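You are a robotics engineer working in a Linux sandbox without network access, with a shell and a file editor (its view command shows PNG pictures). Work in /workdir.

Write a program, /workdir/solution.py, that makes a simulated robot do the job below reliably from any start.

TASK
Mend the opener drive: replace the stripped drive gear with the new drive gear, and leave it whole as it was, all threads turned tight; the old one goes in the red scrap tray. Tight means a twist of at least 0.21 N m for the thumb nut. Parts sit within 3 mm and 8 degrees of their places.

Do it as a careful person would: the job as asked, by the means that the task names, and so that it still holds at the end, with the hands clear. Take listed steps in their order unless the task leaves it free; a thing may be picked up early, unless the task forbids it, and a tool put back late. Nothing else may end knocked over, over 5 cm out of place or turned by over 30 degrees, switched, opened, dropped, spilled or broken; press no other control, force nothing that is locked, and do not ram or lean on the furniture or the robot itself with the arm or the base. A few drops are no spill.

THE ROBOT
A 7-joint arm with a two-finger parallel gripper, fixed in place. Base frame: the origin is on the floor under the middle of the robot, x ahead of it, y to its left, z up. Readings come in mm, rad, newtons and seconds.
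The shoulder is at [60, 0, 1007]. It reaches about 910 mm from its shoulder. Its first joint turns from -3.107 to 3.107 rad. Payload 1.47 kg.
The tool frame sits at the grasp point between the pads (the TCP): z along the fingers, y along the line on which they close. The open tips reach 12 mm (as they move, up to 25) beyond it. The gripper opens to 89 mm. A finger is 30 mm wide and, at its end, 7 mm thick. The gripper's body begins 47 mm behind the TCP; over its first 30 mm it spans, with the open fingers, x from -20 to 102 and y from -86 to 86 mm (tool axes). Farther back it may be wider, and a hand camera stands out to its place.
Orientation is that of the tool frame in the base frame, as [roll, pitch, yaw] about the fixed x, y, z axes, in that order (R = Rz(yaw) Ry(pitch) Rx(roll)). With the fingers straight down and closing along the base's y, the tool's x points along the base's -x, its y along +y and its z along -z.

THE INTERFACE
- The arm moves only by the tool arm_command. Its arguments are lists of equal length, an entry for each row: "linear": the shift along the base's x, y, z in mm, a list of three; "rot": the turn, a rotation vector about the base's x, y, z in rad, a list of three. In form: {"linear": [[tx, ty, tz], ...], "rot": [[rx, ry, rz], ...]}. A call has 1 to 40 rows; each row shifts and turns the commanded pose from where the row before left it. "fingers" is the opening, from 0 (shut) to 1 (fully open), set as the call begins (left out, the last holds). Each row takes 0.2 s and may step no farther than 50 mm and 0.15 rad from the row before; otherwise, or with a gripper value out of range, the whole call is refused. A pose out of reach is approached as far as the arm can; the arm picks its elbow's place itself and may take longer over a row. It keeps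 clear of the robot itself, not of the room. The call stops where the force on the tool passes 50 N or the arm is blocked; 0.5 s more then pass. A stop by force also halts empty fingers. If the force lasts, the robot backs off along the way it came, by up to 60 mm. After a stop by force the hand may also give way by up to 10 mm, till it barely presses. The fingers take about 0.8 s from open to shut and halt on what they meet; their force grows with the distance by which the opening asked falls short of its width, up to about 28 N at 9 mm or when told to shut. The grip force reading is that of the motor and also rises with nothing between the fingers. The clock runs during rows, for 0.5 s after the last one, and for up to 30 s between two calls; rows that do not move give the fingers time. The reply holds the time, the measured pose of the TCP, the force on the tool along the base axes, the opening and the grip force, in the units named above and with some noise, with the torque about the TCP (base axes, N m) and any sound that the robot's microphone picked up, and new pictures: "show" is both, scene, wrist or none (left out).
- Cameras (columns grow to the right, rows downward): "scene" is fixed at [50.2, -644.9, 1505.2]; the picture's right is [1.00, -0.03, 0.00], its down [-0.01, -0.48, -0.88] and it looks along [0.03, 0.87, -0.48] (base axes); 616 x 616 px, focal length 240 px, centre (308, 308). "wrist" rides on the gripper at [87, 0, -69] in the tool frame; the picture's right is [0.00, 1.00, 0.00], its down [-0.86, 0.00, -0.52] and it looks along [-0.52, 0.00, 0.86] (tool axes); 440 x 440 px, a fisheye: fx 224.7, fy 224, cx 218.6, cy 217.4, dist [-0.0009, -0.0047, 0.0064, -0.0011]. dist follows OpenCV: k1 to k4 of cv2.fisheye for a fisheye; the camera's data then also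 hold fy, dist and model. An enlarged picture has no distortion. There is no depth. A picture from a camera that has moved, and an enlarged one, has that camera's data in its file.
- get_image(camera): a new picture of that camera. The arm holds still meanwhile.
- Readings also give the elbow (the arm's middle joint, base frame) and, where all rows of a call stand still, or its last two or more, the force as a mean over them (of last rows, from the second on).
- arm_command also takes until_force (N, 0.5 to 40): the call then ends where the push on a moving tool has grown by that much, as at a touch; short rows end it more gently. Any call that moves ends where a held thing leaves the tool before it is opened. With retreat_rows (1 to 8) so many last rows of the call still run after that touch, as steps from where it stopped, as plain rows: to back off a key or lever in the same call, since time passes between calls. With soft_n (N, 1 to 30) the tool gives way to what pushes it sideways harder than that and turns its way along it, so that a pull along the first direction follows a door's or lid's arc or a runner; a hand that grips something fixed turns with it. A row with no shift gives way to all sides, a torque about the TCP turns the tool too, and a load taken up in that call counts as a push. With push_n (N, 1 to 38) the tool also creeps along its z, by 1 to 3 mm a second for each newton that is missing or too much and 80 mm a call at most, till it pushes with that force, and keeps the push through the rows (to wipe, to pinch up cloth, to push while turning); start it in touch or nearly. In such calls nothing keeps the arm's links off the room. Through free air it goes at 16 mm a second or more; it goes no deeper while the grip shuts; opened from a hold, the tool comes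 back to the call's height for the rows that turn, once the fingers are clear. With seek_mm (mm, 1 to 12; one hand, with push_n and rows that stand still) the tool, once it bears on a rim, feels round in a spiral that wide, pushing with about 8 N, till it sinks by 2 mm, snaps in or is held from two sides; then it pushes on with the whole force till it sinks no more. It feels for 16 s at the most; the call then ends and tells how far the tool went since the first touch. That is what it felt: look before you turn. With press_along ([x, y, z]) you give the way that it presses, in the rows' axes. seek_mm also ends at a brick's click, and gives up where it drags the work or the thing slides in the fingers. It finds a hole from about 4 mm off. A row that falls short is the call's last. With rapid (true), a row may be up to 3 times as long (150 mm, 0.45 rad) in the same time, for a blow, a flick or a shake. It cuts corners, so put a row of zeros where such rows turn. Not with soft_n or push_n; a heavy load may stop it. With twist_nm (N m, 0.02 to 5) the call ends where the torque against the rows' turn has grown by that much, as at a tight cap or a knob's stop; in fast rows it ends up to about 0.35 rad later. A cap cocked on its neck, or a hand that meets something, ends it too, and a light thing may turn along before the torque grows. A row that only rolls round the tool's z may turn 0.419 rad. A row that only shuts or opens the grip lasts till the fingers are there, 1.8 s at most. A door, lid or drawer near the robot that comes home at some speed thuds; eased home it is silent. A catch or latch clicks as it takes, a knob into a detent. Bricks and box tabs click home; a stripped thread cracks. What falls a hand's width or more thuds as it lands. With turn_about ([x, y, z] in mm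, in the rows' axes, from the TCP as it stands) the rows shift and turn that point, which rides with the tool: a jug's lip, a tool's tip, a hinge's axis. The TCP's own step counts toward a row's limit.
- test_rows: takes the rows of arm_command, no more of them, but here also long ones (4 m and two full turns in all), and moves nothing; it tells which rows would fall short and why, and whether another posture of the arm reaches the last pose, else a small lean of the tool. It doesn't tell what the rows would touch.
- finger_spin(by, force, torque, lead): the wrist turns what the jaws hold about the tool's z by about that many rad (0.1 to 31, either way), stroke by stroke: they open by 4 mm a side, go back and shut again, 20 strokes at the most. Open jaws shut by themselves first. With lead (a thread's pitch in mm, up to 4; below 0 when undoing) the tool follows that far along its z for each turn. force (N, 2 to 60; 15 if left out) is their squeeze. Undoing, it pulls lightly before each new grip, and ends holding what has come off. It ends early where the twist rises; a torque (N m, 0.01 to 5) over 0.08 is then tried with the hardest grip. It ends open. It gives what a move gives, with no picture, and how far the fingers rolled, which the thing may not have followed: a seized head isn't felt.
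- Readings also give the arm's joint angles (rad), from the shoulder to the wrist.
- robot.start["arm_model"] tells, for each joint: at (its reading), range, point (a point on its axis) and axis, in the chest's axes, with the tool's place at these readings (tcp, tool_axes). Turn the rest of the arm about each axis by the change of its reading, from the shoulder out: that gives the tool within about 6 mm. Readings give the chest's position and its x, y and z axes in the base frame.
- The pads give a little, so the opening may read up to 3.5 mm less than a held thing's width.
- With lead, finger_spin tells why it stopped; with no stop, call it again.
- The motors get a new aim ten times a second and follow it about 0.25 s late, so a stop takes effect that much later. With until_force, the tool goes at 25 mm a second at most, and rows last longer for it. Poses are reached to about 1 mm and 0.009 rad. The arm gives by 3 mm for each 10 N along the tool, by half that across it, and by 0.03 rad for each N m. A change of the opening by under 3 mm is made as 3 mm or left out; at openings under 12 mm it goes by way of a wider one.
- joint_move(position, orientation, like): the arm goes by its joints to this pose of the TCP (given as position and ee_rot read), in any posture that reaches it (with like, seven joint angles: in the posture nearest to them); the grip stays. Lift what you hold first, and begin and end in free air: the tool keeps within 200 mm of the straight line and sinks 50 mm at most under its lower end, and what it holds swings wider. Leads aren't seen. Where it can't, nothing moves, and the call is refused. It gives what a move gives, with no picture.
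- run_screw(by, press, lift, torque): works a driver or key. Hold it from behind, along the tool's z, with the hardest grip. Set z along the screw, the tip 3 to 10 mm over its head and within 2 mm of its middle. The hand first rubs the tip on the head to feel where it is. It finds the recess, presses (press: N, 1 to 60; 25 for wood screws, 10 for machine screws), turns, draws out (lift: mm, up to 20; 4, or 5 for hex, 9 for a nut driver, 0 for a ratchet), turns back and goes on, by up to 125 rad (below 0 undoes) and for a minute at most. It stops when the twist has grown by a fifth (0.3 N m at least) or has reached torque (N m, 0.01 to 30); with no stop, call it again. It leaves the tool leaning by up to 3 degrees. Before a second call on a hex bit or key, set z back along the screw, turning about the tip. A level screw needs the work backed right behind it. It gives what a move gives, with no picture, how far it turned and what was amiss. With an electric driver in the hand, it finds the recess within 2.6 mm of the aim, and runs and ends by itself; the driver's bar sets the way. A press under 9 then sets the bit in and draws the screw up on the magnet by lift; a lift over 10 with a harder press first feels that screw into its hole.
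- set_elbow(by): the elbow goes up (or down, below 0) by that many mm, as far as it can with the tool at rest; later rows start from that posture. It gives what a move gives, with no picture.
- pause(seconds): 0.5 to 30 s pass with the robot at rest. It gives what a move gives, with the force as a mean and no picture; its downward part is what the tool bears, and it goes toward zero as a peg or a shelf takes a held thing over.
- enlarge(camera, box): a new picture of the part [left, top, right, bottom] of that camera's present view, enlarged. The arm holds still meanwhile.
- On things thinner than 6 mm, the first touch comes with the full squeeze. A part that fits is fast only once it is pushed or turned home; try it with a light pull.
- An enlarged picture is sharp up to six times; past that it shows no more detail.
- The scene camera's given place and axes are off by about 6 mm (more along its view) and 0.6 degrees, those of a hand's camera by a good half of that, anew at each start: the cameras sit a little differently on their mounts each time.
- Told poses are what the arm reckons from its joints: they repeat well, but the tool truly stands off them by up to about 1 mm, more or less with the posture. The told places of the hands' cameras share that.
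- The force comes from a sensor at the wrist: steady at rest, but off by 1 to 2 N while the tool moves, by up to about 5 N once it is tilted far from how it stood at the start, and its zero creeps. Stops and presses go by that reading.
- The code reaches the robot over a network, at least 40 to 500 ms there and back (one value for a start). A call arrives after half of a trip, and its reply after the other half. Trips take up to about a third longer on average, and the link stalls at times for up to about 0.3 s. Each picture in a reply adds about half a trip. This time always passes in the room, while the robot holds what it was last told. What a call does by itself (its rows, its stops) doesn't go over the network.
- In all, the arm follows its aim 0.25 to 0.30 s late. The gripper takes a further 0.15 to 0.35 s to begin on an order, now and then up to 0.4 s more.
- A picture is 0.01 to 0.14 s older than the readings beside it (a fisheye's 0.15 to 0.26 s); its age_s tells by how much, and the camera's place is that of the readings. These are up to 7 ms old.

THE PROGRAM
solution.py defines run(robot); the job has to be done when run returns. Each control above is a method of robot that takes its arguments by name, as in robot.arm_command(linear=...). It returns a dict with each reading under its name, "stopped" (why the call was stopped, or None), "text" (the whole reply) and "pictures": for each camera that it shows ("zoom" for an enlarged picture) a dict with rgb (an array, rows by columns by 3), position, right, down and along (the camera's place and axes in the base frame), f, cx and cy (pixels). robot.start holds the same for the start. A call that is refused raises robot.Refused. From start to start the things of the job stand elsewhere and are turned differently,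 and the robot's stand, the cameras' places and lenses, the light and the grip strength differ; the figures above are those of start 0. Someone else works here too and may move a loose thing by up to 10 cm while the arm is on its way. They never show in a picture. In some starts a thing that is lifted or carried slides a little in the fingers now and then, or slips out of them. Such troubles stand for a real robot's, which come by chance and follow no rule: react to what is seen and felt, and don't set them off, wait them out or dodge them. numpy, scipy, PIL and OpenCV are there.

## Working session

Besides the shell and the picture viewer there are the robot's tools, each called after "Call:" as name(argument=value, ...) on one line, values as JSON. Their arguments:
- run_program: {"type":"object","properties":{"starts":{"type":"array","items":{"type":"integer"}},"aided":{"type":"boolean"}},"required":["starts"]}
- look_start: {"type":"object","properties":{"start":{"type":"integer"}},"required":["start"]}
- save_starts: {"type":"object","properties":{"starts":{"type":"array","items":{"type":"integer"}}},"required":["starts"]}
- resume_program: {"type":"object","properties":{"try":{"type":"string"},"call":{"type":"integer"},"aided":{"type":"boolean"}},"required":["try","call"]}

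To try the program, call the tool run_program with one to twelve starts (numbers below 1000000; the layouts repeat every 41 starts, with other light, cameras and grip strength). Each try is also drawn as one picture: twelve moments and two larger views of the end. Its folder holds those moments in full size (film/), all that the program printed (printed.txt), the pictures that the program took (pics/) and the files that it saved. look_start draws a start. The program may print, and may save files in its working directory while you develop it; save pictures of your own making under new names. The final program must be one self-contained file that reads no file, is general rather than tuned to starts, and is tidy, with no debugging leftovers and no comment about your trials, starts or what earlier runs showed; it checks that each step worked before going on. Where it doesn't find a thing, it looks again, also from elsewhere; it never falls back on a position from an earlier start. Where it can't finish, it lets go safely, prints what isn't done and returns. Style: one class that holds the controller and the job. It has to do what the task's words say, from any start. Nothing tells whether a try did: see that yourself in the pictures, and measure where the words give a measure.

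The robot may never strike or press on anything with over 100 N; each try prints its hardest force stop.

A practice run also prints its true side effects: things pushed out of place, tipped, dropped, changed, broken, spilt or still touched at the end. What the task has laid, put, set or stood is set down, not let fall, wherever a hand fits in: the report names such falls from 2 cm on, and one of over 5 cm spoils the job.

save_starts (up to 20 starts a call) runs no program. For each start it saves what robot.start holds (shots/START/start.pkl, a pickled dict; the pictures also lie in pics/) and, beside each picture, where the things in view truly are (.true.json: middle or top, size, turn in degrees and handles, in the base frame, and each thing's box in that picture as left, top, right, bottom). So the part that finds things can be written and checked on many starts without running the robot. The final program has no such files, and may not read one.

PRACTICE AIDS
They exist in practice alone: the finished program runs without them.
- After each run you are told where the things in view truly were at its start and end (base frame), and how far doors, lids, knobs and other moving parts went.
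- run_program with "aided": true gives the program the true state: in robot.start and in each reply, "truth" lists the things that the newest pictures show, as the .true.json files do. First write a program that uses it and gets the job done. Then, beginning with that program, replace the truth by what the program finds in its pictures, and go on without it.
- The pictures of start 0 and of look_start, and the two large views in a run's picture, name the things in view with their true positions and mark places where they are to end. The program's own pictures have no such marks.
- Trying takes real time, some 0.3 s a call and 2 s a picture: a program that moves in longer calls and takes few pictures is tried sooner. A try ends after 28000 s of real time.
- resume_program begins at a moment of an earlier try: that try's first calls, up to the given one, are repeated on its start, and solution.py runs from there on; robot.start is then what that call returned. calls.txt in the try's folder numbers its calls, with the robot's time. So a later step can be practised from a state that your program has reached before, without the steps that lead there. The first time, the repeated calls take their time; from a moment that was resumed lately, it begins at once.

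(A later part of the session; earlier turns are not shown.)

Call:
run_program(starts=[42,43,51], aided=true)

```text
start 42: the program ran to its end; ended at 715 s after 423 calls; force stops 0; side effects: none; picture: runs/023_start42/film.png
truly, at the start (base frame, mm): new drive gear middle [530.0, -29.0, 758.0], turned 78.0 degrees; shaft bracket middle [650.0, 10.0, 830.0], turned -90.0 degrees; limit gear middle [650.0, 10.0, 844.0], turned -90.0 degrees; thumb nut middle [650.0, 10.0, 858.0], turned -90.0 degrees; stripped drive gear middle [650.0, 10.0, 804.0], turned -90.0 degrees; scrap top [618.0, 247.0, 744.0], turned -84.0 degrees
truly, at the end (base frame, mm): 
 -0.56  0.  ] [-0.01 -0.    0.  ] ((fingers, 0.38)) -> [618.4, 136.0, 902.8] F [0.5, -0.1, -0.1] T -0.02 w 33.9 q7 -0.862   
  > sight (bush, [617.5  135.64 739.85], 110, (0))  t694 call 409
    * view 97
    ~ search bronze bushing (P([617.   136.64 739.82] yaw 0.0 tilt 0.0 sc 0.77), P([515.   114.14 739.82] yaw 0.0 tilt 0.0 sc 0.33), P([564.5  189.14 739.82] yaw 0.0 tilt 0.0 sc 0.27), P([684.5  198.14 739.82] yaw 0.0 tilt 0.0 sc 0.23))
    ~ search bronze bushing (P([617.   138.14 739.82] yaw 0.0 tilt 0.0 sc 0.59), P([515.   111.14 739.82] yaw 0.0 tilt 0.0 sc 0.26), P([566.   189.14 739.82] yaw 0.0 tilt 0.0 sc 0.20), P([681.5  199.64 739.82] yaw 0.0 tilt 0.0 sc 0.17))
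    > inspect (bush, P([617.   136.64 739.82] yaw 0.0 tilt 0.0 sc 0.77))  t695 call 411
      * view 98
      ~ fit P([617.74 135.63 737.38] yaw 0.2 tilt 0.6 sc 0.95)
      ~ fit P([617.7  136.34 737.95] yaw 1.4 tilt 1.9 sc 0.53)
    < inspect P([617.74 136.69 739.79] yaw 33.4 tilt 0.0 sc 0.95)  cpu 0.3
  < sight True  cpu 0.4
< locate None  cpu 0.4
. 413 t698 [-0.09 12.22  0.  ] [-0.25 -0.   -0.  ] ((fingers, 0.45)) -> [618.1, 148.3, 903.1] F [0.5, -0.4, 0.0] T -0.04 w 40.0 q7 -0.775   
. 414 t700 [  0.     0.   -83.95] [-0.  0. -0.] () -> [617.9, 147.6, 818.8] F [0.6, -0.3, 0.1] T -0.03 w 40.0 q7 -0.696   
  * view 99
. 417 t704 [  0.   0. -50.] [-0.  0. -0.] ((until_force, 8)) -> [617.6, 148.2, 769.1] F [0.4, -0.4, 0.1] T -0.03 w 40.0 q7 -0.653   
. 418 t706 [0. 0. 0.] [0. 0. 0.] ((fingers, 0.00)) -> [617.6, 148.2, 769.3] F [0.4, -0.2, 0.3] T -0.02 w 22.0 q7 -0.651   
. 419 t707 [0. 0. 0.] [0. 0. 0.] ((fingers, 0.45)) -> [617.6, 148.2, 769.3] F [0.6, -0.3, 0.1] T -0.03 w 40.0 q7 -0.651   
Stopped: hook grip failed. Not done: x, look at the scrap tray, scrap the stripped gear, fit the new drive gear, fit the bronze bushing, fit the shaft bracket, fit the limit gear, fit the thumb nut.
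> withdraw ()  t707 call 419
  . 420 t710 [  0.     0.   133.95] [-0. -0. -0.] () -> [617.8, 147.8, 904.1] F [0.5, -0.6, -0.1] T -0.03 w 40.0 q7 -0.775   
  . 421 t711 [ 0.    0.   -0.68] [-0.  0.  0.] () -> [617.7, 148.1, 903.7] F [0.4, -0.3, -0.1] T -0.03 w 40.0 q7 -0.775   
  . 422 t714 [ -56.82 -138.4   101.72] [0.25 0.   0.  ] ((fingers, 1.00)) -> [560.6, 10.8, 1004.3] F [0.2, 0.2, 0.0] T -0.01 w 88.4 q7 -1.138   
  . 423 t715 [ 0.   -0.73  0.  ] [ 0. -0. -0.] ((fingers, 1.00)) -> [561.5, 8.9, 1004.9] F [0.4, -0.4, 0.1] T -0.02 w 88.4 q7 -1.14   
< withdraw None  cpu 0.0
END t 714.6 calls 423 views 100

start 43: the program ran to its end; ended at 687 s after 401 calls; force stops 0; side effects: none; picture: runs/023_start43/film.png
truly, at the start (base frame, mm): new drive gear middle [510.0, 308.0, 758.0], turned -130.0 degrees; shaft bracket middle [417.0, 431.0, 830.0], turned -45.0 degrees; limit gear middle [417.0, 431.0, 844.0], turned -45.0 degrees; thumb nut middle [417.0, 431.0, 858.0], turned -45.0 degrees; stripped drive gear middle [417.0, 431.0, 804.0], turned -45.0 degrees; scrap top [266.0, 560.0, 744.0], turned -19.0 degrees; seed fence middle [6.0, 678.0, 763.0], turned -45.0 degrees; feeder perch middle [69.0, 741.0, 771.0], turned -45.0 degrees; red scrap tray middle [266.0, 560.0, 755.0], turned -19.0 degrees; seed fence middle [36.0, 708.0, 763.0], turned -45.0 degrees
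truly, at the end (base frame, mm): 
543.1, 769.8] F [0.1, -0.2, -0.2] T 0.01 w 33.9 q7 -1.539   
    . 388 t663 [  0.    0.  133.7] [0. 0. 0.] () -> [358.2, 542.3, 904.1] F [0.0, -0.1, -0.2] T 0.0 w 33.9 q7 -1.477   
  < set_down True  cpu 0.4
< bring None  cpu 0.6
> locate (bush)  t663 call 388
  . 389 t664 [ 0.03 -0.94  0.  ] [-0. -0. -0.] ((fingers, 0.38)) -> [358.2, 542.3, 903.7] F [0.0, -0.1, -0.2] T 0.0 w 33.9 q7 -1.478   
  > sight (bush, [358.63 541.51 740.52], 110, (0))  t664 call 389
    * view 88
    ~ search bronze bushing (P([358.13 542.51 740.5 ] yaw 0.0 tilt 0.0 sc 0.99), P([341.63 548.51 740.5 ] yaw 0.0 tilt 0.0 sc 0.32), P([299.63 496.01 740.5 ] yaw 0.0 tilt 0.0 sc 0.23), P([299.63 479.51 740.5 ] yaw 0.0 tilt 0.0 sc 0.20))
    ~ search bronze bushing (P([358.13 544.01 740.5 ] yaw 0.0 tilt 0.0 sc 0.74), P([299.63 482.51 740.5 ] yaw 0.0 tilt 0.0 sc 0.17), P([341.63 548.51 740.5 ] yaw 0.0 tilt 0.0 sc 0.13), P([338.63 592.01 740.5 ] yaw 0.0 tilt 0.0 sc 0.12))
    > inspect (bush, P([358.13 542.51 740.5 ] yaw 0.0 tilt 0.0 sc 0.99))  t666 call 391
      * view 89
      ~ fit P([359.8  541.48 737.48] yaw -0.5 tilt 1.5 sc 0.95)
      ~ fit P([358.89 542.35 738.84] yaw 3.6 tilt 1.8 sc 0.53)
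    < inspect P([358.67 542.52 740.48] yaw 32.0 tilt 0.0 sc 0.92)  cpu 0.3
  < sight True  cpu 0.4
< locate None  cpu 0.4
. 393 t671 [7.93 8.72 0.  ] [-0.23 -0.   -1.57] ((fingers, 0.45)) -> [366.1, 550.9, 903.8] F [-0.1, 0.4, -0.3] T 0.03 w 40.0 q7 0.059   
. 394 t672 [  0.     0.   -83.95] [-0.  0. -0.] () -> [366.4, 551.0, 819.8] F [-0.1, 0.0, 0.1] T 0.02 w 40.0 q7 0.016   
  * view 90
. 397 t677 [  0.   0. -50.] [-0.  0.  0.] ((until_force, 8)) -> [366.1, 550.5, 769.7] F [0.1, 0.0, 0.1] T 0.02 w 40.0 q7 0.003   
. 398 t679 [0. 0. 0.] [0. 0. 0.] ((fingers, 0.00)) -> [366.2, 550.6, 769.9] F [0.0, 0.1, 0.0] T 0.02 w 22.1 q7 0.003   
. 399 t680 [0. 0. 0.] [0. 0. 0.] ((fingers, 0.45)) -> [366.2, 550.6, 769.9] F [-0.1, 0.1, 0.0] T 0.02 w 40.0 q7 0.003   
Stopped: hook grip failed. Not done: x, look at the scrap tray, scrap the stripped gear, fit the new drive gear, fit the bronze bushing, fit the shaft bracket, fit the limit gear, fit the thumb nut.
> withdraw ()  t680 call 399
  . 400 t684 [  0.     0.   133.95] [-0. -0.  0.] () -> [366.5, 551.1, 904.3] F [-0.2, 0.2, -0.3] T 0.02 w 40.0 q7 0.065   
  . 401 t687 [ -13.48 -182.94  101.8 ] [0.23 0.   1.57] ((fingers, 1.00)) -> [353.1, 367.1, 1005.3] F [-0.2, -0.1, -0.5] T 0.0 w 89.0 q7 -1.445   
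< withdraw None  cpu 0.0
END t 687.2 calls 401 views 91

start 51: the program ran to its end; ended at 461 s after 321 calls; force stops 0; side effects: none; picture: runs/023_start51/film.png
truly, at the start (base frame, mm): new drive gear middle [581.0, 419.0, 758.0], turned 144.0 degrees; shaft bracket middle [453.0, 537.0, 830.0], turned -45.0 degrees; limit gear middle [453.0, 537.0, 844.0], turned -45.0 degrees; thumb nut middle [453.0, 537.0, 858.0], turned -45.0 degrees; stripped drive gear middle [453.0, 537.0, 804.0], turned -45.0 degrees; scrap top [312.0, 673.0, 744.0], turned -60.0 degrees
truly, at the end (base frame, mm): 
.2    0.  ] [-0.    0.   -1.57] ((fingers, 0.50)) -> [372.8, 455.9, 903.8] F [0.3, 0.0, -0.2] T -0.01 w 43.5 q7 0.298   
  * view 62
  * view 63
  . 294 t424 [-91.89  35.45   0.  ] [ 0.    0.   -1.57] ((fingers, 0.50)) -> [280.4, 489.8, 903.6] F [0.0, -0.1, -0.5] T -0.02 w 43.5 q7 1.998   
  . 295 t424 [0.   0.46 0.  ] [ 0. -0.  0.] ((fingers, 0.50)) -> [280.8, 490.9, 904.5] F [0.3, -0.4, -0.4] T -0.02 w 43.5 q7 1.997   
  * view 64
  * view 65
  . 299 t429 [200.75 -66.68 102.  ] [ 0. -0. -0.] ((fingers, 1.00)) -> [481.1, 425.2, 1006.2] F [0.0, -0.5, -0.6] T -0.01 w 89.0 q7 1.613   
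  . 300 t430 [ 0.   -0.42  0.  ] [ 0.  0. -0.] ((fingers, 1.00)) -> [481.1, 424.4, 1006.6] F [0.1, -0.4, 0.2] T -0.02 w 89.0 q7 1.613   
  * view 66
  * view 67
  . 304 t438 [-70.64  70.78   0.  ] [-0.    0.    3.14] ((fingers, 1.00)) -> [411.3, 494.4, 1006.0] F [0.3, -0.3, -0.5] T -0.02 w 89.0 q7 -1.227   
  * view 68
  * view 69
  . 308 t442 [47.95 42.69  0.  ] [-0.   -0.   -1.57] ((fingers, 1.00)) -> [458.6, 538.0, 1005.6] F [0.0, -0.1, -0.9] T -0.02 w 89.0 q7 0.225   
  * view 70
  * view 71
. 312 t447 [-143.84  -67.19 -102.  ] [-0.23  0.    1.57] ((fingers, 0.49)) -> [315.6, 469.3, 904.9] F [0.0, 0.1, -0.4] T -0.03 w 44.2 q7 -0.915   
. 313 t448 [-0.2   0.56 -0.25] [0. 0. 0.] ((fingers, 0.49)) -> [314.5, 469.8, 905.1] F [0.1, -0.2, -0.4] T -0.02 w 44.2 q7 -0.911   
. 314 t449 [  0.     0.06 -77.82] [-0. -0.  0.] () -> [315.1, 470.2, 826.1] F [0.2, -0.2, -0.9] T -0.01 w 44.2 q7 -0.812   
  * view 72
. 317 t453 [  0.   0. -50.] [0. 0. 0.] ((until_force, 8)) -> [315.0, 470.2, 777.0] F [0.0, -0.3, -0.5] T -0.01 w 44.2 q7 -0.754   
. 318 t454 [0. 0. 0.] [0. 0. 0.] ((fingers, 0.00)) -> [315.1, 470.2, 777.2] F [0.1, -0.2, -0.7] T -0.02 w 0.0 q7 -0.754   
. 319 t456 [0. 0. 0.] [0. 0. 0.] ((fingers, 0.49)) -> [315.1, 470.2, 777.2] F [0.2, -0.4, -0.6] T -0.01 w 44.2 q7 -0.754   
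Stopped: hook grip failed. Not done: x, take off the shaft bracket, take off the bronze bushing, x, look at the scrap tray, scrap the stripped gear, fit the new drive gear, fit the bronze bushing, fit the shaft bracket, fit the limit gear, fit the thumb nut.
> withdraw ()  t456 call 319
  . 320 t459 [  0.     0.   127.36] [ 0.  0. -0.] () -> [314.6, 469.9, 904.6] F [0.3, -0.4, -0.6] T -0.03 w 44.2 q7 -0.902   
  . 321 t461 [ 74.39   3.32 102.  ] [0.18 0.18 0.  ] ((fingers, 1.00)) -> [388.7, 473.9, 1006.6] F [-0.2, 0.2, -0.3] T -0.02 w 89.0 q7 -1.236   
< withdraw None  cpu 0.0
END t 460.6 calls 321 views 73
```

```bash
cd /workdir; n=$(grep -n "< bring None" runs/023_start42/printed.txt | head -1 | cut -d: -f1); sed -n "$n,+150p" runs/023_start42/printed.txt | grep -v "~ \|\* view" | cut -c1-260 | head -90; python an.py '023*' | grep -v " cal "
```

```text
< bring None  cpu 0.8
> locate (nut)  t261 call 150
  . 151 t262 [0.32 0.5  0.  ] [-0.02 -0.    0.  ] ((fingers, 0.47)) -> [533.5, 72.4, 902.5] F [0.1, -0.1, 0.2] T 0.0 w 42.3 q7 -1.401   
  > sight (nut, [533.7   72.38 739.85], 110, (0))  t262 call 151
    > inspect (nut, P([533.7   72.38 739.82] yaw 0.0 tilt 0.0 sc 0.99))  t263 call 153
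    < inspect P([533.59  72.41 739.77] yaw -0.2 tilt 0.0 sc 0.83) ERR [ 0.59 -0.59 -0.23] yaw -0.2 tilt 0.0 vs 0 cpu 0.2
  < sight True ERR [ 0.59 -0.59 -0.23] yaw -0.2 tilt 0.0 vs 0 cpu 0.2
< locate None  cpu 0.2
. 155 t265 [-0.14 10.06  0.  ] [-0.25 -0.   -0.  ] ((fingers, 0.47)) -> [533.8, 82.8, 902.4] F [0.3, 0.1, 0.1] T -0.02 w 42.3 q7 -1.115   
. 156 t267 [  0.     0.   -83.91] [-0.  0.  0.] () -> [533.6, 82.6, 818.6] F [0.1, -0.1, 0.2] T -0.02 w 42.3 q7 -1.019   
. 159 t272 [  0.   0. -50.] [-0. -0. -0.] ((until_force, 8)) -> [533.4, 82.5, 769.4] F [0.3, -0.2, 0.3] T -0.02 w 42.3 q7 -0.953   
. 160 t274 [0. 0. 0.] [0. 0. 0.] ((fingers, 0.00)) -> [533.2, 82.3, 769.2] F [0.4, -0.1, 0.2] T -0.01 w 28.7 q7 -0.953   
. 161 t279 [  0.     0.   136.36] [-0.  0. -0.] () -> [533.5, 82.7, 904.4] F [0.2, -0.1, -0.4] T -0.02 w 28.7 q7 -1.117   
> set_down ()  t280 call 163
  > plan_spot (False)  t280 call 163
  < plan_spot ([505.54 121.29 739.82], -3.14, -1.32)  cpu 0.2
  . 164 t286 [-57.45  38.76   0.26] [ 1.   -1.   -1.57] () -> [476.0, 121.4, 904.9] F [0.6, -0.1, -0.4] T 0.01 w 28.7 q7 0.51 J [-1.719, -0.634, 2.36, 2.904, 0.546, -1.253, 0.51]  
  > notice_moves ()  t286 call 164
  < notice_moves False  cpu 0.3
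  . 167 t291 [  0.     0.   -90.58] [ 0. -0. -0.] () -> [475.9, 121.7, 813.9] F [0.5, -0.4, -0.5] T 0.05 w 28.7 q7 0.803 J [-1.815, -1.082, 2.543, 2.752, 0.646, -1.351, 0.803]  
  . 168 t293 [  0.     0.   -37.82] [-0.  0. -0.] ((until_force, 6)) -> [476.2, 122.1, 777.2] F [0.5, -0.1, -0.3] T -0.01 w 28.7 q7 0.948 J [-1.738, -1.276, 2.545, 2.681, 0.709, -1.3, 0.948]  
  . 169 t296 [  0.   0. -20.] [ 0. -0.  0.] ((until_force, 3)) -> [476.2, 122.0, 763.6] F [0.3, -0.3, 0.5] T 0.01 w 28.7 q7 0.958 J [-1.744, -1.326, 2.569, 2.642, 0.74, -1.302, 0.958] stopped in row 12: the force on the tool changed by as much as was asked; th
  . 170 t298 [0. 0. 0.] [0. 0. 0.] ((fingers, 0.47)) -> [476.2, 122.1, 763.6] F [0.5, -0.3, 0.2] T 0.03 w 42.3 q7 0.958 J [-1.744, -1.326, 2.569, 2.642, 0.74, -1.302, 0.958]  
  . 171 t300 [  0.     0.   139.22] [ 0. -0.  0.] () -> [475.6, 122.1, 903.5] F [0.4, -0.5, 0.2] T 0.05 w 42.3 q7 0.658 J [-1.56, -0.749, 2.217, 2.92, 0.508, -1.189, 0.658]  
< set_down False  cpu 0.5
  . 172 t304 [29.43 -0.21 -0.08] [-0.85  0.84  1.57] ((fingers, 0.50)) -> [504.6, 121.2, 903.1] F [0.3, -0.2, 0.1] T -0.04 w 45.2 q7 -0.712   
  . 173 t305 [0.34 0.   0.  ] [ 0.  0. -0.] ((fingers, 0.50)) -> [504.8, 122.1, 903.4] F [0.1, -0.1, 0.1] T -0.01 w 45.2 q7 -0.71   
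  . 177 t311 [ 30.3  -50.11   0.  ] [ 0.    0.   -1.57] ((fingers, 0.50)) -> [535.1, 71.4, 903.5] F [0.1, 0.0, 0.3] T -0.02 w 45.2 q7 0.51   
  . 181 t316 [-40.28  89.88  -0.08] [-0.   -0.   -1.57] ((fingers, 0.50)) -> [494.6, 160.6, 902.8] F [0.3, -0.4, 0.1] T -0.01 w 45.2 q7 2.047   
  . 185 t322 [  96.   -251.64  102.  ] [-0. -0.  0.] ((fingers, 1.00)) -> [590.2, -90.3, 1005.3] F [0.2, -0.1, 0.3] T -0.01 w 88.7 q7 1.599   
  . 186 t322 [0.4 0.  0. ] [-0.  0. -0.] ((fingers, 1.00)) -> [590.2, -90.9, 1005.0] F [0.2, 0.0, 0.2] T -0.01 w 88.7 q7 1.599   
  . 190 t330 [  0.09 100.     0.  ] [0.   0.   3.14] ((fingers, 1.00)) -> [590.3, 9.1, 1005.0] F [0.3, -0.6, 0.3] T -0.02 w 88.7 q7 -1.058   
  . 194 t336 [90.    0.28  0.  ] [-0.    0.   -1.57] ((fingers, 1.00)) -> [680.9, 9.0, 1005.3] F [0.1, -0.2, 0.1] T -0.02 w 88.7 q7 0.328   
. 198 t340 [-172.1  111.7 -102. ] [-0.    0.25 -0.  ] ((fingers, 0.47)) -> [508.3, 121.1, 902.6] F [0.0, 0.1, 0.1] T -0.02 w 41.5 q7 0.588   
. 199 t342 [  0.     0.   -77.99] [-0.  0.  0.] () -> [508.4, 121.3, 824.2] F [0.4, -0.4, 0.2] T -0.03 w 41.5 q7 0.646   
. 202 t347 [  0.     0.   -49.97] [-0.  0.  0.] ((until_force, 8)) -> [508.8, 121.4, 774.4] F [0.4, -0.1, 0.3] T -0.02 w 41.5 q7 0.686   
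. 203 t349 [0. 0. 0.] [0. 0. 0.] ((fingers, 0.00)) -> [508.9, 121.2, 774.7] F [0.3, -0.2, 0.5] T -0.02 w 28.7 q7 0.684   
. 204 t354 [  0.     0.   135.89] [ 0. -0.  0.] () -> [508.7, 121.1, 910.7] F [0.5, -0.1, -0.6] T -0.02 w 28.7 q7 0.585   
> set_down ()  t355 call 206
  > plan_spot (False)  t355 call 206
  < plan_spot ([512.57 114.32 739.82], -1.57, -1.00)  cpu 0.2
  . 207 t360 [  3.83 -24.83   0.  ] [ 0.8  -0.79  1.57] () -> [511.8, 95.0, 910.5] F [0.3, 0.1, -0.3] T 0.01 w 28.7 q7 -1.166 J [-1.511, 1.527, 1.583, 2.206, -0.642, 0.991, -1.166]  
  . 208 t361 [0.22 0.87 0.  ] [ 0. -0.  0.] () -> [511.6, 96.9, 910.0] F [0.4, -0.2, -0.2] T 0.02 w 28.7 q7 -1.162 J [-1.51, 1.525, 1.581, 2.21, -0.644, 0.986, -1.162]  
  > notice_moves ()  t361 call 208
  < notice_moves False  cpu 0.3
  . 211 t365 [  0.42   0.   -94.82] [0. 0. 0.] () -> [512.8, 96.2, 816.1] F [0.4, -0.2, -0.2] T 0.03 w 28.7 q7 -1.271 J [-1.489, 1.599, 1.377, 2.192, -0.759, 0.899, -1.271]  
  . 212 t368 [  0.   0. -38.] [ 0. -0. -0.] ((until_force, 6)) -> [512.7, 96.7, 776.8] F [0.3, -0.1, -0.3] T 0.02 w 28.7 q7 -1.311 J [-1.473, 1.641, 1.299, 2.164, -0.81, 0.871, -1.311]  
  . 213 t369 [0.   0.   0.38] [ 0.  0. -0.] ((until_force, 6)) -> [512.9, 96.5, 778.0] F [0.4, 0.1, -0.4] T 0.03 w 28.7 q7 -1.311 J [-1.473, 1.641, 1.302, 2.166, -0.808, 0.873, -1.311]  
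  . 214 t372 [  0.   0. -20.] [-0.  0. -0.] ((until_force, 3)) -> [513.0, 96.8, 768.0] F [0.4, 0.5, 1.3] T 0.04 w 28.7 q7 -1.321 J [-1.466, 1.644, 1.281, 2.159, -0.819, 0.86, -1.321] stopped in row 10: the force on the tool changed by as much as was asked; the
  . 215 t373 [0. 0. 0.] [0. 0. 0.] ((fingers, 0.47)) -> [513.0, 96.7, 768.0] F [0.4, 0.0, 0.5] T 0.02 w 42.0 q7 -1.321 J [-1.466, 1.644, 1.281, 2.157, -0.819, 0.86, -1.321]  
  . 216 t375 [  0.     0.   134.82] [-0.  0. -0.] () -> [512.7, 95.9, 903.4] F [0.6, 0.0, 0.2] T 0.05 w 42.0 q7 -1.164 J [-1.508, 1.529, 1.569, 2.208, -0.66, 0.984, -1.164]  
< set_down False  cpu 0.5
  . 217 t378 [-0.06 17.85  0.  ] [-1. -0.  0.] ((fingers, 0.50)) -> [512.8, 113.3, 902.9] F [0.0, -0.4, 0.4] T -0.03 w 45.2 q7 -0.707   
  . 218 t379 [0.   0.42 0.  ] [ 0. -0.  0.] ((fingers, 0.50)) -> [513.1, 114.4, 903.1] F [0.2, -0.4, 0.1] T -0.02 w 45.2 q7 -0.707   
  . 222 t384 [ 30.15 -49.91   0.  ] [-0.   -0.   -1.57] ((fingers, 0.50)) -> [542.7, 64.5, 903.2] F [0.2, -0.1, 0.1] T -0.02 w 45.2 q7 0.55   
  . 226 t390 [-40.28  89.88   0.  ] [ 0.    0.   -1.57] ((fingers, 0.50)) -> [502.2, 154.0, 903.1] F [0.1, -0.6, 0.5] T -0.03 w 45.2 q7 2.068   
  . 230 t395 [  88.76 -244.73  102.  ] [0. 0. 0.] ((fingers, 1.00)) -> [591.3, -90.8, 1005.0] F [0.2, 0.1, 0.2] T -0.02 w 88.7 q7 1.607   
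  . 234 t403 [ -0.31 100.     0.  ] [ 0.   -0.    3.14] ((fingers, 1.00)) -> [591.2, 9.6, 1005.1] F [0.3, -0.2, 0.3] T -0.02 w 88.7 q7 -1.045   
  . 238 t408 [90.    0.28  0.  ] [ 0.   -0.   -1.57] ((fingers, 1.00)) -> [681.2, 9.2, 1004.6] F [0.0, -0.5, 0.0] T -0.03 w 88.7 q7 0.337   
> bring (limit, None)  t410 call 241
  > pick (limit)  t410 call 241
    . 242 t414 [ -30.     -0.06 -102.  ] [0.   0.   1.57] ((fingers, 0.49)) -> [651.2, 10.1, 903.7] F [0.3, -0.2, 0.1] T -0.02 w 44.1 q7 -1.04   
    . 243 t416 [  0.     0.   -39.77] [-0.  0. -0.] ((until_force, 8)) -> [651.1, 9.9, 863.9] F [0.2, -0.1, 0.3] T -0.01 w 44.1 q7 -1.019   
    . 244 t418 [0. 0. 0.] [0. 0. 0.] ((fingers, 0.00)) -> [650.9, 9.7, 863.7] F [0.1, -0.1, 0.4] T -0.02 w 31.9 q7 -1.019   
    . 245 t420 [ 0.   0.  39.9] [0. 0. 0.] () -> [651.2, 9.8, 903.8] F [0.3, -0.4, -0.1] T -0.03 w 31.9 q7 -1.04   
  < pick True  cpu 0.0
  > measure_hold ()  t420 call 245
  < measure_hold True ERR [ 1.48 -0.54 39.62] yaw 0.3 tilt 0.4 vs 0 hold P([-0.33  0.39 27.38] yaw 179.9 tilt 179.7 sc -1.00) pitch 0.005 cpu 0.1
  > set_down ()  t422 call 247
    > plan_spot (False)  t422 call 247
      > plan_rest ()  t422 call 247
      < plan_rest (0.01, 0.00)  cpu 0.0
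    < plan_spot ([526.76  51.36 739.82], -1.57, 0.01)  cpu 0.2
    . 248 t425 [-124.52   42.09    0.05] [-0.01 -0.    0.  ] () -> [525.9, 51.5, 903.6] F [0.3, -0.1, 0.1] T -0.01 w 31.9 q7 -0.848   
    > notice_moves ()  t425 call 248
    < notice_moves False  cpu 0.3
    . 251 t429 [  0.     0.   -86.08] [ 0. -0.  0.] () -> [526.6, 51.4, 817.2] F [0.3, -0.3, 0.1] T -0.01 w 31.9 q7 -0.777   
    . 252 t431 [  0.   0. -38.] [-0.  0. -0.] ((until_force, 6)) -> [526.7, 52.1, 779.3] F [0.4, -0.2, 0.1] T -0.01 w 31.9 q7 -0.735   
    . 253 t434 [  0.   0. -20.] [ 0. -0.  0.] ((until_force, 3)) -> [526.3, 52.2, 767.4] F [0.2, 0.0, 0.7] T -0.02 w 31.9 q7 -0.724  stopped in row 11: the force on the tool changed by as much as was asked; the commanded po 
    > plan_rest ()  t434 call 253
    < plan_rest (0.01, 0.00)  cpu 0.0
    . 254 t436 [0. 0. 0.] [0. 0. 0.] ((fingers, 0.49)) -> [526.3, 52.2, 767.4] F [0.4, -0.1, 0.2] T -0.02 w 44.1 q7 -0.724   
    . 255 t438 [  0.     0.   135.42] [ 0. -0.  0.] () -> [526.4, 51.6, 903.2] F [0.4, -0.4, 0.0] T -0.02 w 44.1 q7 -0.86   
  < set_down True  cpu 0.5
< bring None  cpu 0.7
> locate (limit)  t438 call 255
  . 256 t439 [ 0.4  -0.47  0.  ] [0.01 0.   0.  ] ((fingers, 0.49)) -> [527.2, 50.4, 902.8] F [0.3, -0.2, 0.1] T -0.02 w 44.1 q7 -0.866   
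  . 257 t440 [0.   0.36 0.  ] [-0.  0.  0.] ((fingers, 0.49)) -> [526.8, 52.3, 902.7] F [0.2, 0.0, 0.2] T -0.02 w 44.1 q7 -0.864   
  > sight (limit, [526.76  51.36 739.82], 110, (0))  t440 call 257
    > inspect (limit, P([526.76  51.36 739.82] yaw 0.0 tilt 0.0 sc 0.84))  t441 call 259
===== runs/023_start42 ['Stopped: hook grip failed. Not done: x, look at the scrap tray, scrap the stripped gear, fit the new drive gear, fit the bronze bushing, fit the shaft bracket, fit the limit gear, fit the thumb nut.', 'END t 714.6 calls 423 views 100']
    51 !                         < sight False TRUE [618.0, 247.0, 755.0] tilt 0 cpu 0.1
   165 lean     (nut, None       < plan_spot ([533.7   72.38 739.82], -1.57, -0.02)  cpu 0.2
   202 lean     (nut, None       < plan_spot ([505.54 121.29 739.82], -3.14, -1.32)  cpu 0.2
   244 lean     (nut, None       < plan_spot ([512.57 114.32 739.82], -1.57, -1.00)  cpu 0.2
   288 err      (limit, None     < measure_hold True ERR [ 1.48 -0.54 39.62] yaw 0.3 tilt 0.4 vs 0 hold P([-0.33  0.39 27.38] yaw 179.9 tilt 179.7 sc -1.00) pitch 0.005 cpu 0.1
   293 lean     (limit, None     < plan_spot ([526.76  51.36 739.82], -1.57, 0.01)  cpu 0.2
   319 err      (limit, None     < inspect P([526.8   51.8  739.77] yaw 0.3 tilt 0.0 sc 0.80) ERR [-123.2    41.8   -96.23] yaw 0.3 tilt 0.0 vs 0 cpu 0.2
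   320 err      (limit, None     < sight True ERR [-123.2    41.8   -96.23] yaw 0.3 tilt 0.0 vs 0 cpu 0.2
   331 lean     (limit, None     < plan_spot ([ 604.36 -144.4   739.82], -3.14, -1.32)  cpu 0.2
   343 lean     (limit, None     < plan_spot ([505.76  51.3  739.82], -3.14, -1.32)  cpu 0.3
   355 !        (limit, None     < inspect None TRUE [512.0, 113.0, 752.0] tilt 161 cpu 0.2
   369 text     (limit, None     . 295 t507 [-4q7 3.061   ['out of reach, approached as far as the arm can: row 7 (row 7: joint 6, 7 at its end (1 is at the shoulder); short by 8.0 mm and 0.122 rad)']
   372 text     (limit, None     . 299 t510 [  q7 3.06   ['out of reach, approached as far as the arm can: row 1 (row 1: joint 6, 7 at its end (1 is at the shoulder); short by 24.0 mm and 0.122 rad)']
   375 text     (limit, None     . 303 t517 [ 7q7 1.655   ['out of reach, approached as far as the arm can: row 18 (row 18: joint 5, 6 at its end (1 is at the shoulder); short by 5.0 mm and 0.07 rad)']
   378 text     (limit, None     . 307 t520 [93q7 1.712   ['out of reach, approached as far as the arm can: row 1 (row 1: joint 5, 6 at its end (1 is at the shoulder); short by 6.0 mm and 0.07 rad)']
   393 lean     (limit, None     < plan_spot ([526.76  51.36 739.82], -4.71, -1.00)  cpu 0.2
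   394 text     (limit, None     . 323 t547 [19q7 3.061   ['out of reach, approached as far as the arm can: row 8 (row 8: joint 6, 7 at its end (1 is at the shoulder); short by 2.0 mm and 0.052 rad)']
   403 !        (limit, None     < inspect None TRUE [512.0, 113.0, 752.0] tilt 161 cpu 0.2
   407 !        (limit, None     < inspect None TRUE [512.0, 113.0, 752.0] tilt 161 cpu 0.2
   411 !        (limit, None     < inspect None TRUE [512.0, 113.0, 752.0] tilt 161 cpu 0.2
   413 text     (limit, None     . 329 t552 [ 1q7 3.061   ['out of reach, approached as far as the arm can: row 1 (row 1: joint 6, 7 at its end (1 is at the shoulder); short by 10.0 mm and 0.122 rad)']
   414 text     (limit, None     . 330 t553 [  q7 3.061   ['out of reach, approached as far as the arm can: row 1 (row 1: joint 6, 7 at its end (1 is at the shoulder); short by 4.0 mm and 0.035 rad)']
   417 lean     (limit, None     < plan_spot ([ 618.52 -193.36  739.82], -1.57, -1.00)  cpu 0.2
   419 text     (limit, None     . 333 t563 [ 1q7 1.276 J [-0.585, 1.306, -0.223, 0.435, -2.07, -1.676, 1.276]  ['out of reach, approached as far as the arm can: row 16 (row 16: joint 6 at its end (1 is at the shoulder); short by 6.0
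   426 text     (limit, None     . 336 t567 [ 1q7 1.246 J [-0.585, 1.276, -0.209, 0.497, -2.087, -1.656, 1.246]  ['out of reach, approached as far as the arm can: row 1 (row 1: joint 6 at its end (1 is at the shoulder); short by 13.0
   427 text     (limit, None     . 337 t568 [  q7 1.248 J [-0.59, 1.285, -0.215, 0.483, -2.084, -1.662, 1.248]  ['out of reach, approached as far as the arm can: row 1 (row 1: joint 6 at its end (1 is at the shoulder); short by 3.0 m
   430 lean     (limit, None     < plan_spot ([554.46 149.45 739.82], -3.14, -1.00)  cpu 0.2
   442 !        (limit, None     < inspect None TRUE [512.0, 113.0, 752.0] tilt 161 cpu 0.2
   446 !        (limit, None     < inspect None TRUE [512.0, 113.0, 752.0] tilt 161 cpu 0.2
   450 !        (limit, None     < inspect None TRUE [512.0, 113.0, 752.0] tilt 161 cpu 0.2
   489 err      (bracket, None   < measure_hold True ERR [ 1.49 -0.45 51.27] yaw 0.2 tilt 0.4 vs 0 hold P([-0.92  0.41 26.33] yaw -180.0 tilt 179.7 sc -1.00) pitch -0.004 cpu 0.2
   529 lean     (bush, None      < plan_spot ([617.5  135.64 739.82], -1.57, -0.01)  cpu 0.2
===== runs/023_start43 ['Stopped: hook grip failed. Not done: x, look at the scrap tray, scrap the stripped gear, fit the new drive gear, fit the bronze bushing, fit the shaft bracket, fit the limit gear, fit the thumb nut.', 'END t 687.2 calls 401 views 91']
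   187 lean     (nut, None       < plan_spot ([284.49 358.32 740.5 ], -0.78, -1.32)  cpu 0.2
   199 lean     (nut, None       < plan_spot ([220.11 422.63 740.5 ], -2.36, -1.32)  cpu 0.2
   202 text     (nut, None       . 160 t272 [-1q7 -2.923 J [0.634, -0.326, 0.567, 2.936, 3.061, 0.848, -2.923]  ['out of reach, approached as far as the arm can: row 10 (row 10: joint 5 at its end (1 is at the shoulder); short by 4.0
   208 text     (nut, None       . 163 t276 [-2q7 -2.944 J [0.677, -0.311, 0.51, 2.936, 3.054, 0.853, -2.944]  ['out of reach, approached as far as the arm can: row 1 (row 1: joint 5 at its end (1 is at the shoulder); short by 12.0 m
   209 text     (nut, None       . 164 t277 [ -q7 -3.042 J [0.939, -0.271, 0.211, 2.934, 3.054, 0.857, -3.042]  ['out of reach, approached as far as the arm can: row 1 (row 1: joint 5, 7 at its end (1 is at the shoulder); short by 3.
   212 lean     (nut, None       < plan_spot ([517.2  244.62 740.5 ], -0.78, -1.32)  cpu 0.2
   257 lean     (nut, None       < plan_spot ([338.97 313.81 740.5 ], -0.78, -1.00)  cpu 0.2
   302 err      (limit, None     < measure_hold True ERR [ 0.29 -0.47 40.26] yaw 0.4 tilt 0.5 vs 0 hold P([-0.54 -0.48 28.24] yaw 179.5 tilt 179.2 sc -1.00) pitch 0.013 cpu 0.1
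   307 lean     (limit, None     < plan_spot ([363.58 536.56 740.5 ], -0.78, 0.01)  cpu 0.2
   333 err      (limit, None     < inspect P([363.75 537.62 740.42] yaw 0.3 tilt 0.0 sc 0.72) ERR [-53.25 106.62 -95.58] yaw 0.3 tilt 0.0 vs 0 cpu 0.2
   334 err      (limit, None     < sight True ERR [-53.25 106.62 -95.58] yaw 0.3 tilt 0.0 vs 0 cpu 0.2
   346 lean     (limit, None     < plan_spot ([522.14 249.57 740.5 ], -0.78, -1.32)  cpu 0.3
   389 lean     (limit, None     < plan_spot ([586.45 313.95 740.5 ], -0.78, -1.00)  cpu 0.2
   437 err      (bracket, None   < measure_hold True ERR [ 0.18 -0.36 51.38] yaw 0.2 tilt 0.3 vs 0 hold P([ 0.03 -0.13 27.22] yaw -179.9 tilt 179.8 sc -1.00) pitch -0.001 cpu 0.2
===== runs/023_start51 ['Stopped: hook grip failed. Not done: x, take off the shaft bracket, take off the bronze bushing, x, look at the scrap tray, scrap the stripped gear, fit the new drive gear, fit the bronze bushing, fit the shaft bracket, fit the limit gear, fit the thumb nut.', 'END t 460.6 calls 321 views 73']
   157 lean     (nut, None       < plan_spot ([325.58 499.3  741.05], -0.79, 0.01)  cpu 0.2
   158 text     (nut, None       . 136 t204 [-1q7 -1.351  stopped in row 5: the held thing left the tool; the commanded pose is now the measured one ['heard: thud']
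   159 !        (nut, None       < set_down RAISED InterruptedError()
   198 lean     (nut, None       < plan_spot ([320.59 464.65 741.05], -0.79, -1.32)  cpu 0.2
   244 lean     (nut, None       < plan_spot ([365.1  429.96 741.05], -0.79, -1.00)  cpu 0.2
   287 err      (limit, None     < measure_hold True ERR [ 0.44  0.39 40.77] yaw 0.1 tilt 0.4 vs 0 hold P([-0.14  0.35 27.73] yaw 179.9 tilt 179.5 sc -1.00) pitch 0.009 cpu 0.1
   292 lean     (limit, None     < plan_spot ([325.58 499.3  741.05], -0.79, 0.01)  cpu 0.1
   302 !        (limit, None     < set_down RAISED InterruptedError()
   318 err      (limit, None     < inspect P([342.72 504.94 741.01] yaw 1.8 tilt 0.0 sc 0.84) ERR [-110.28  -32.06  -94.99] yaw 1.8 tilt 0.0 vs 0 cpu 0.2
   319 err      (limit, None     < sight True ERR [-110.28  -32.06  -94.99] yaw 1.8 tilt 0.0 vs 0 cpu 0.2
   331 err      (limit, None     < inspect P([342.71 505.26 741.01] yaw 1.8 tilt 0.0 sc 0.80) ERR [-110.29  -31.74  -94.99] yaw 1.8 tilt 0.0 vs 0 cpu 0.2
   332 err      (limit, None     < sight True ERR [-110.29  -31.74  -94.99] yaw 1.8 tilt 0.0 vs 0 cpu 0.2
   343 lean     (limit, None     < plan_spot ([251.37 534.02 741.05], -0.79, -1.32)  cpu 0.2
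   356 lean     (limit, None     < plan_spot ([315.65 469.61 741.05], -0.79, -1.32)  cpu 0.2
   367 !        (limit, None     < inspect None TRUE [368.0, 428.0, 746.0] tilt 180 cpu 0.2
```

```bash
cd /workdir; ls; wc -l main.py main_v2.py dbg.py h_flip.py; cat mk.sh
```

```text
__pycache__
a.png
aided.py
an.py
b.png
common.py
dbg.py
dv.py
e1.py
e2.py
e3.py
e4.py
ed.py
h_flip.py
m.py
main.py
main_v1.py
main_v2.py
mech.py
mk.sh
mounts.pkl
ortho.py
pics
runs
shots
show.py
solution.py
start0
t1.py
t10.py
t11.py
t2.py
t3.py
t4.py
t5.py
t6.py
t7.py
t8.py
t9.py
tab.py
u1.py
u2.py
u3.py
u4.py
u5.py
v1.py
vis.py
  1223 main.py
  1104 main_v2.py
    80 dbg.py
    54 h_flip.py
  2461 total
#!/bin/sh
cd /workdir; cat main.py dbg.py $1 > solution.py; python -m py_compile solution.py && echo ok
```

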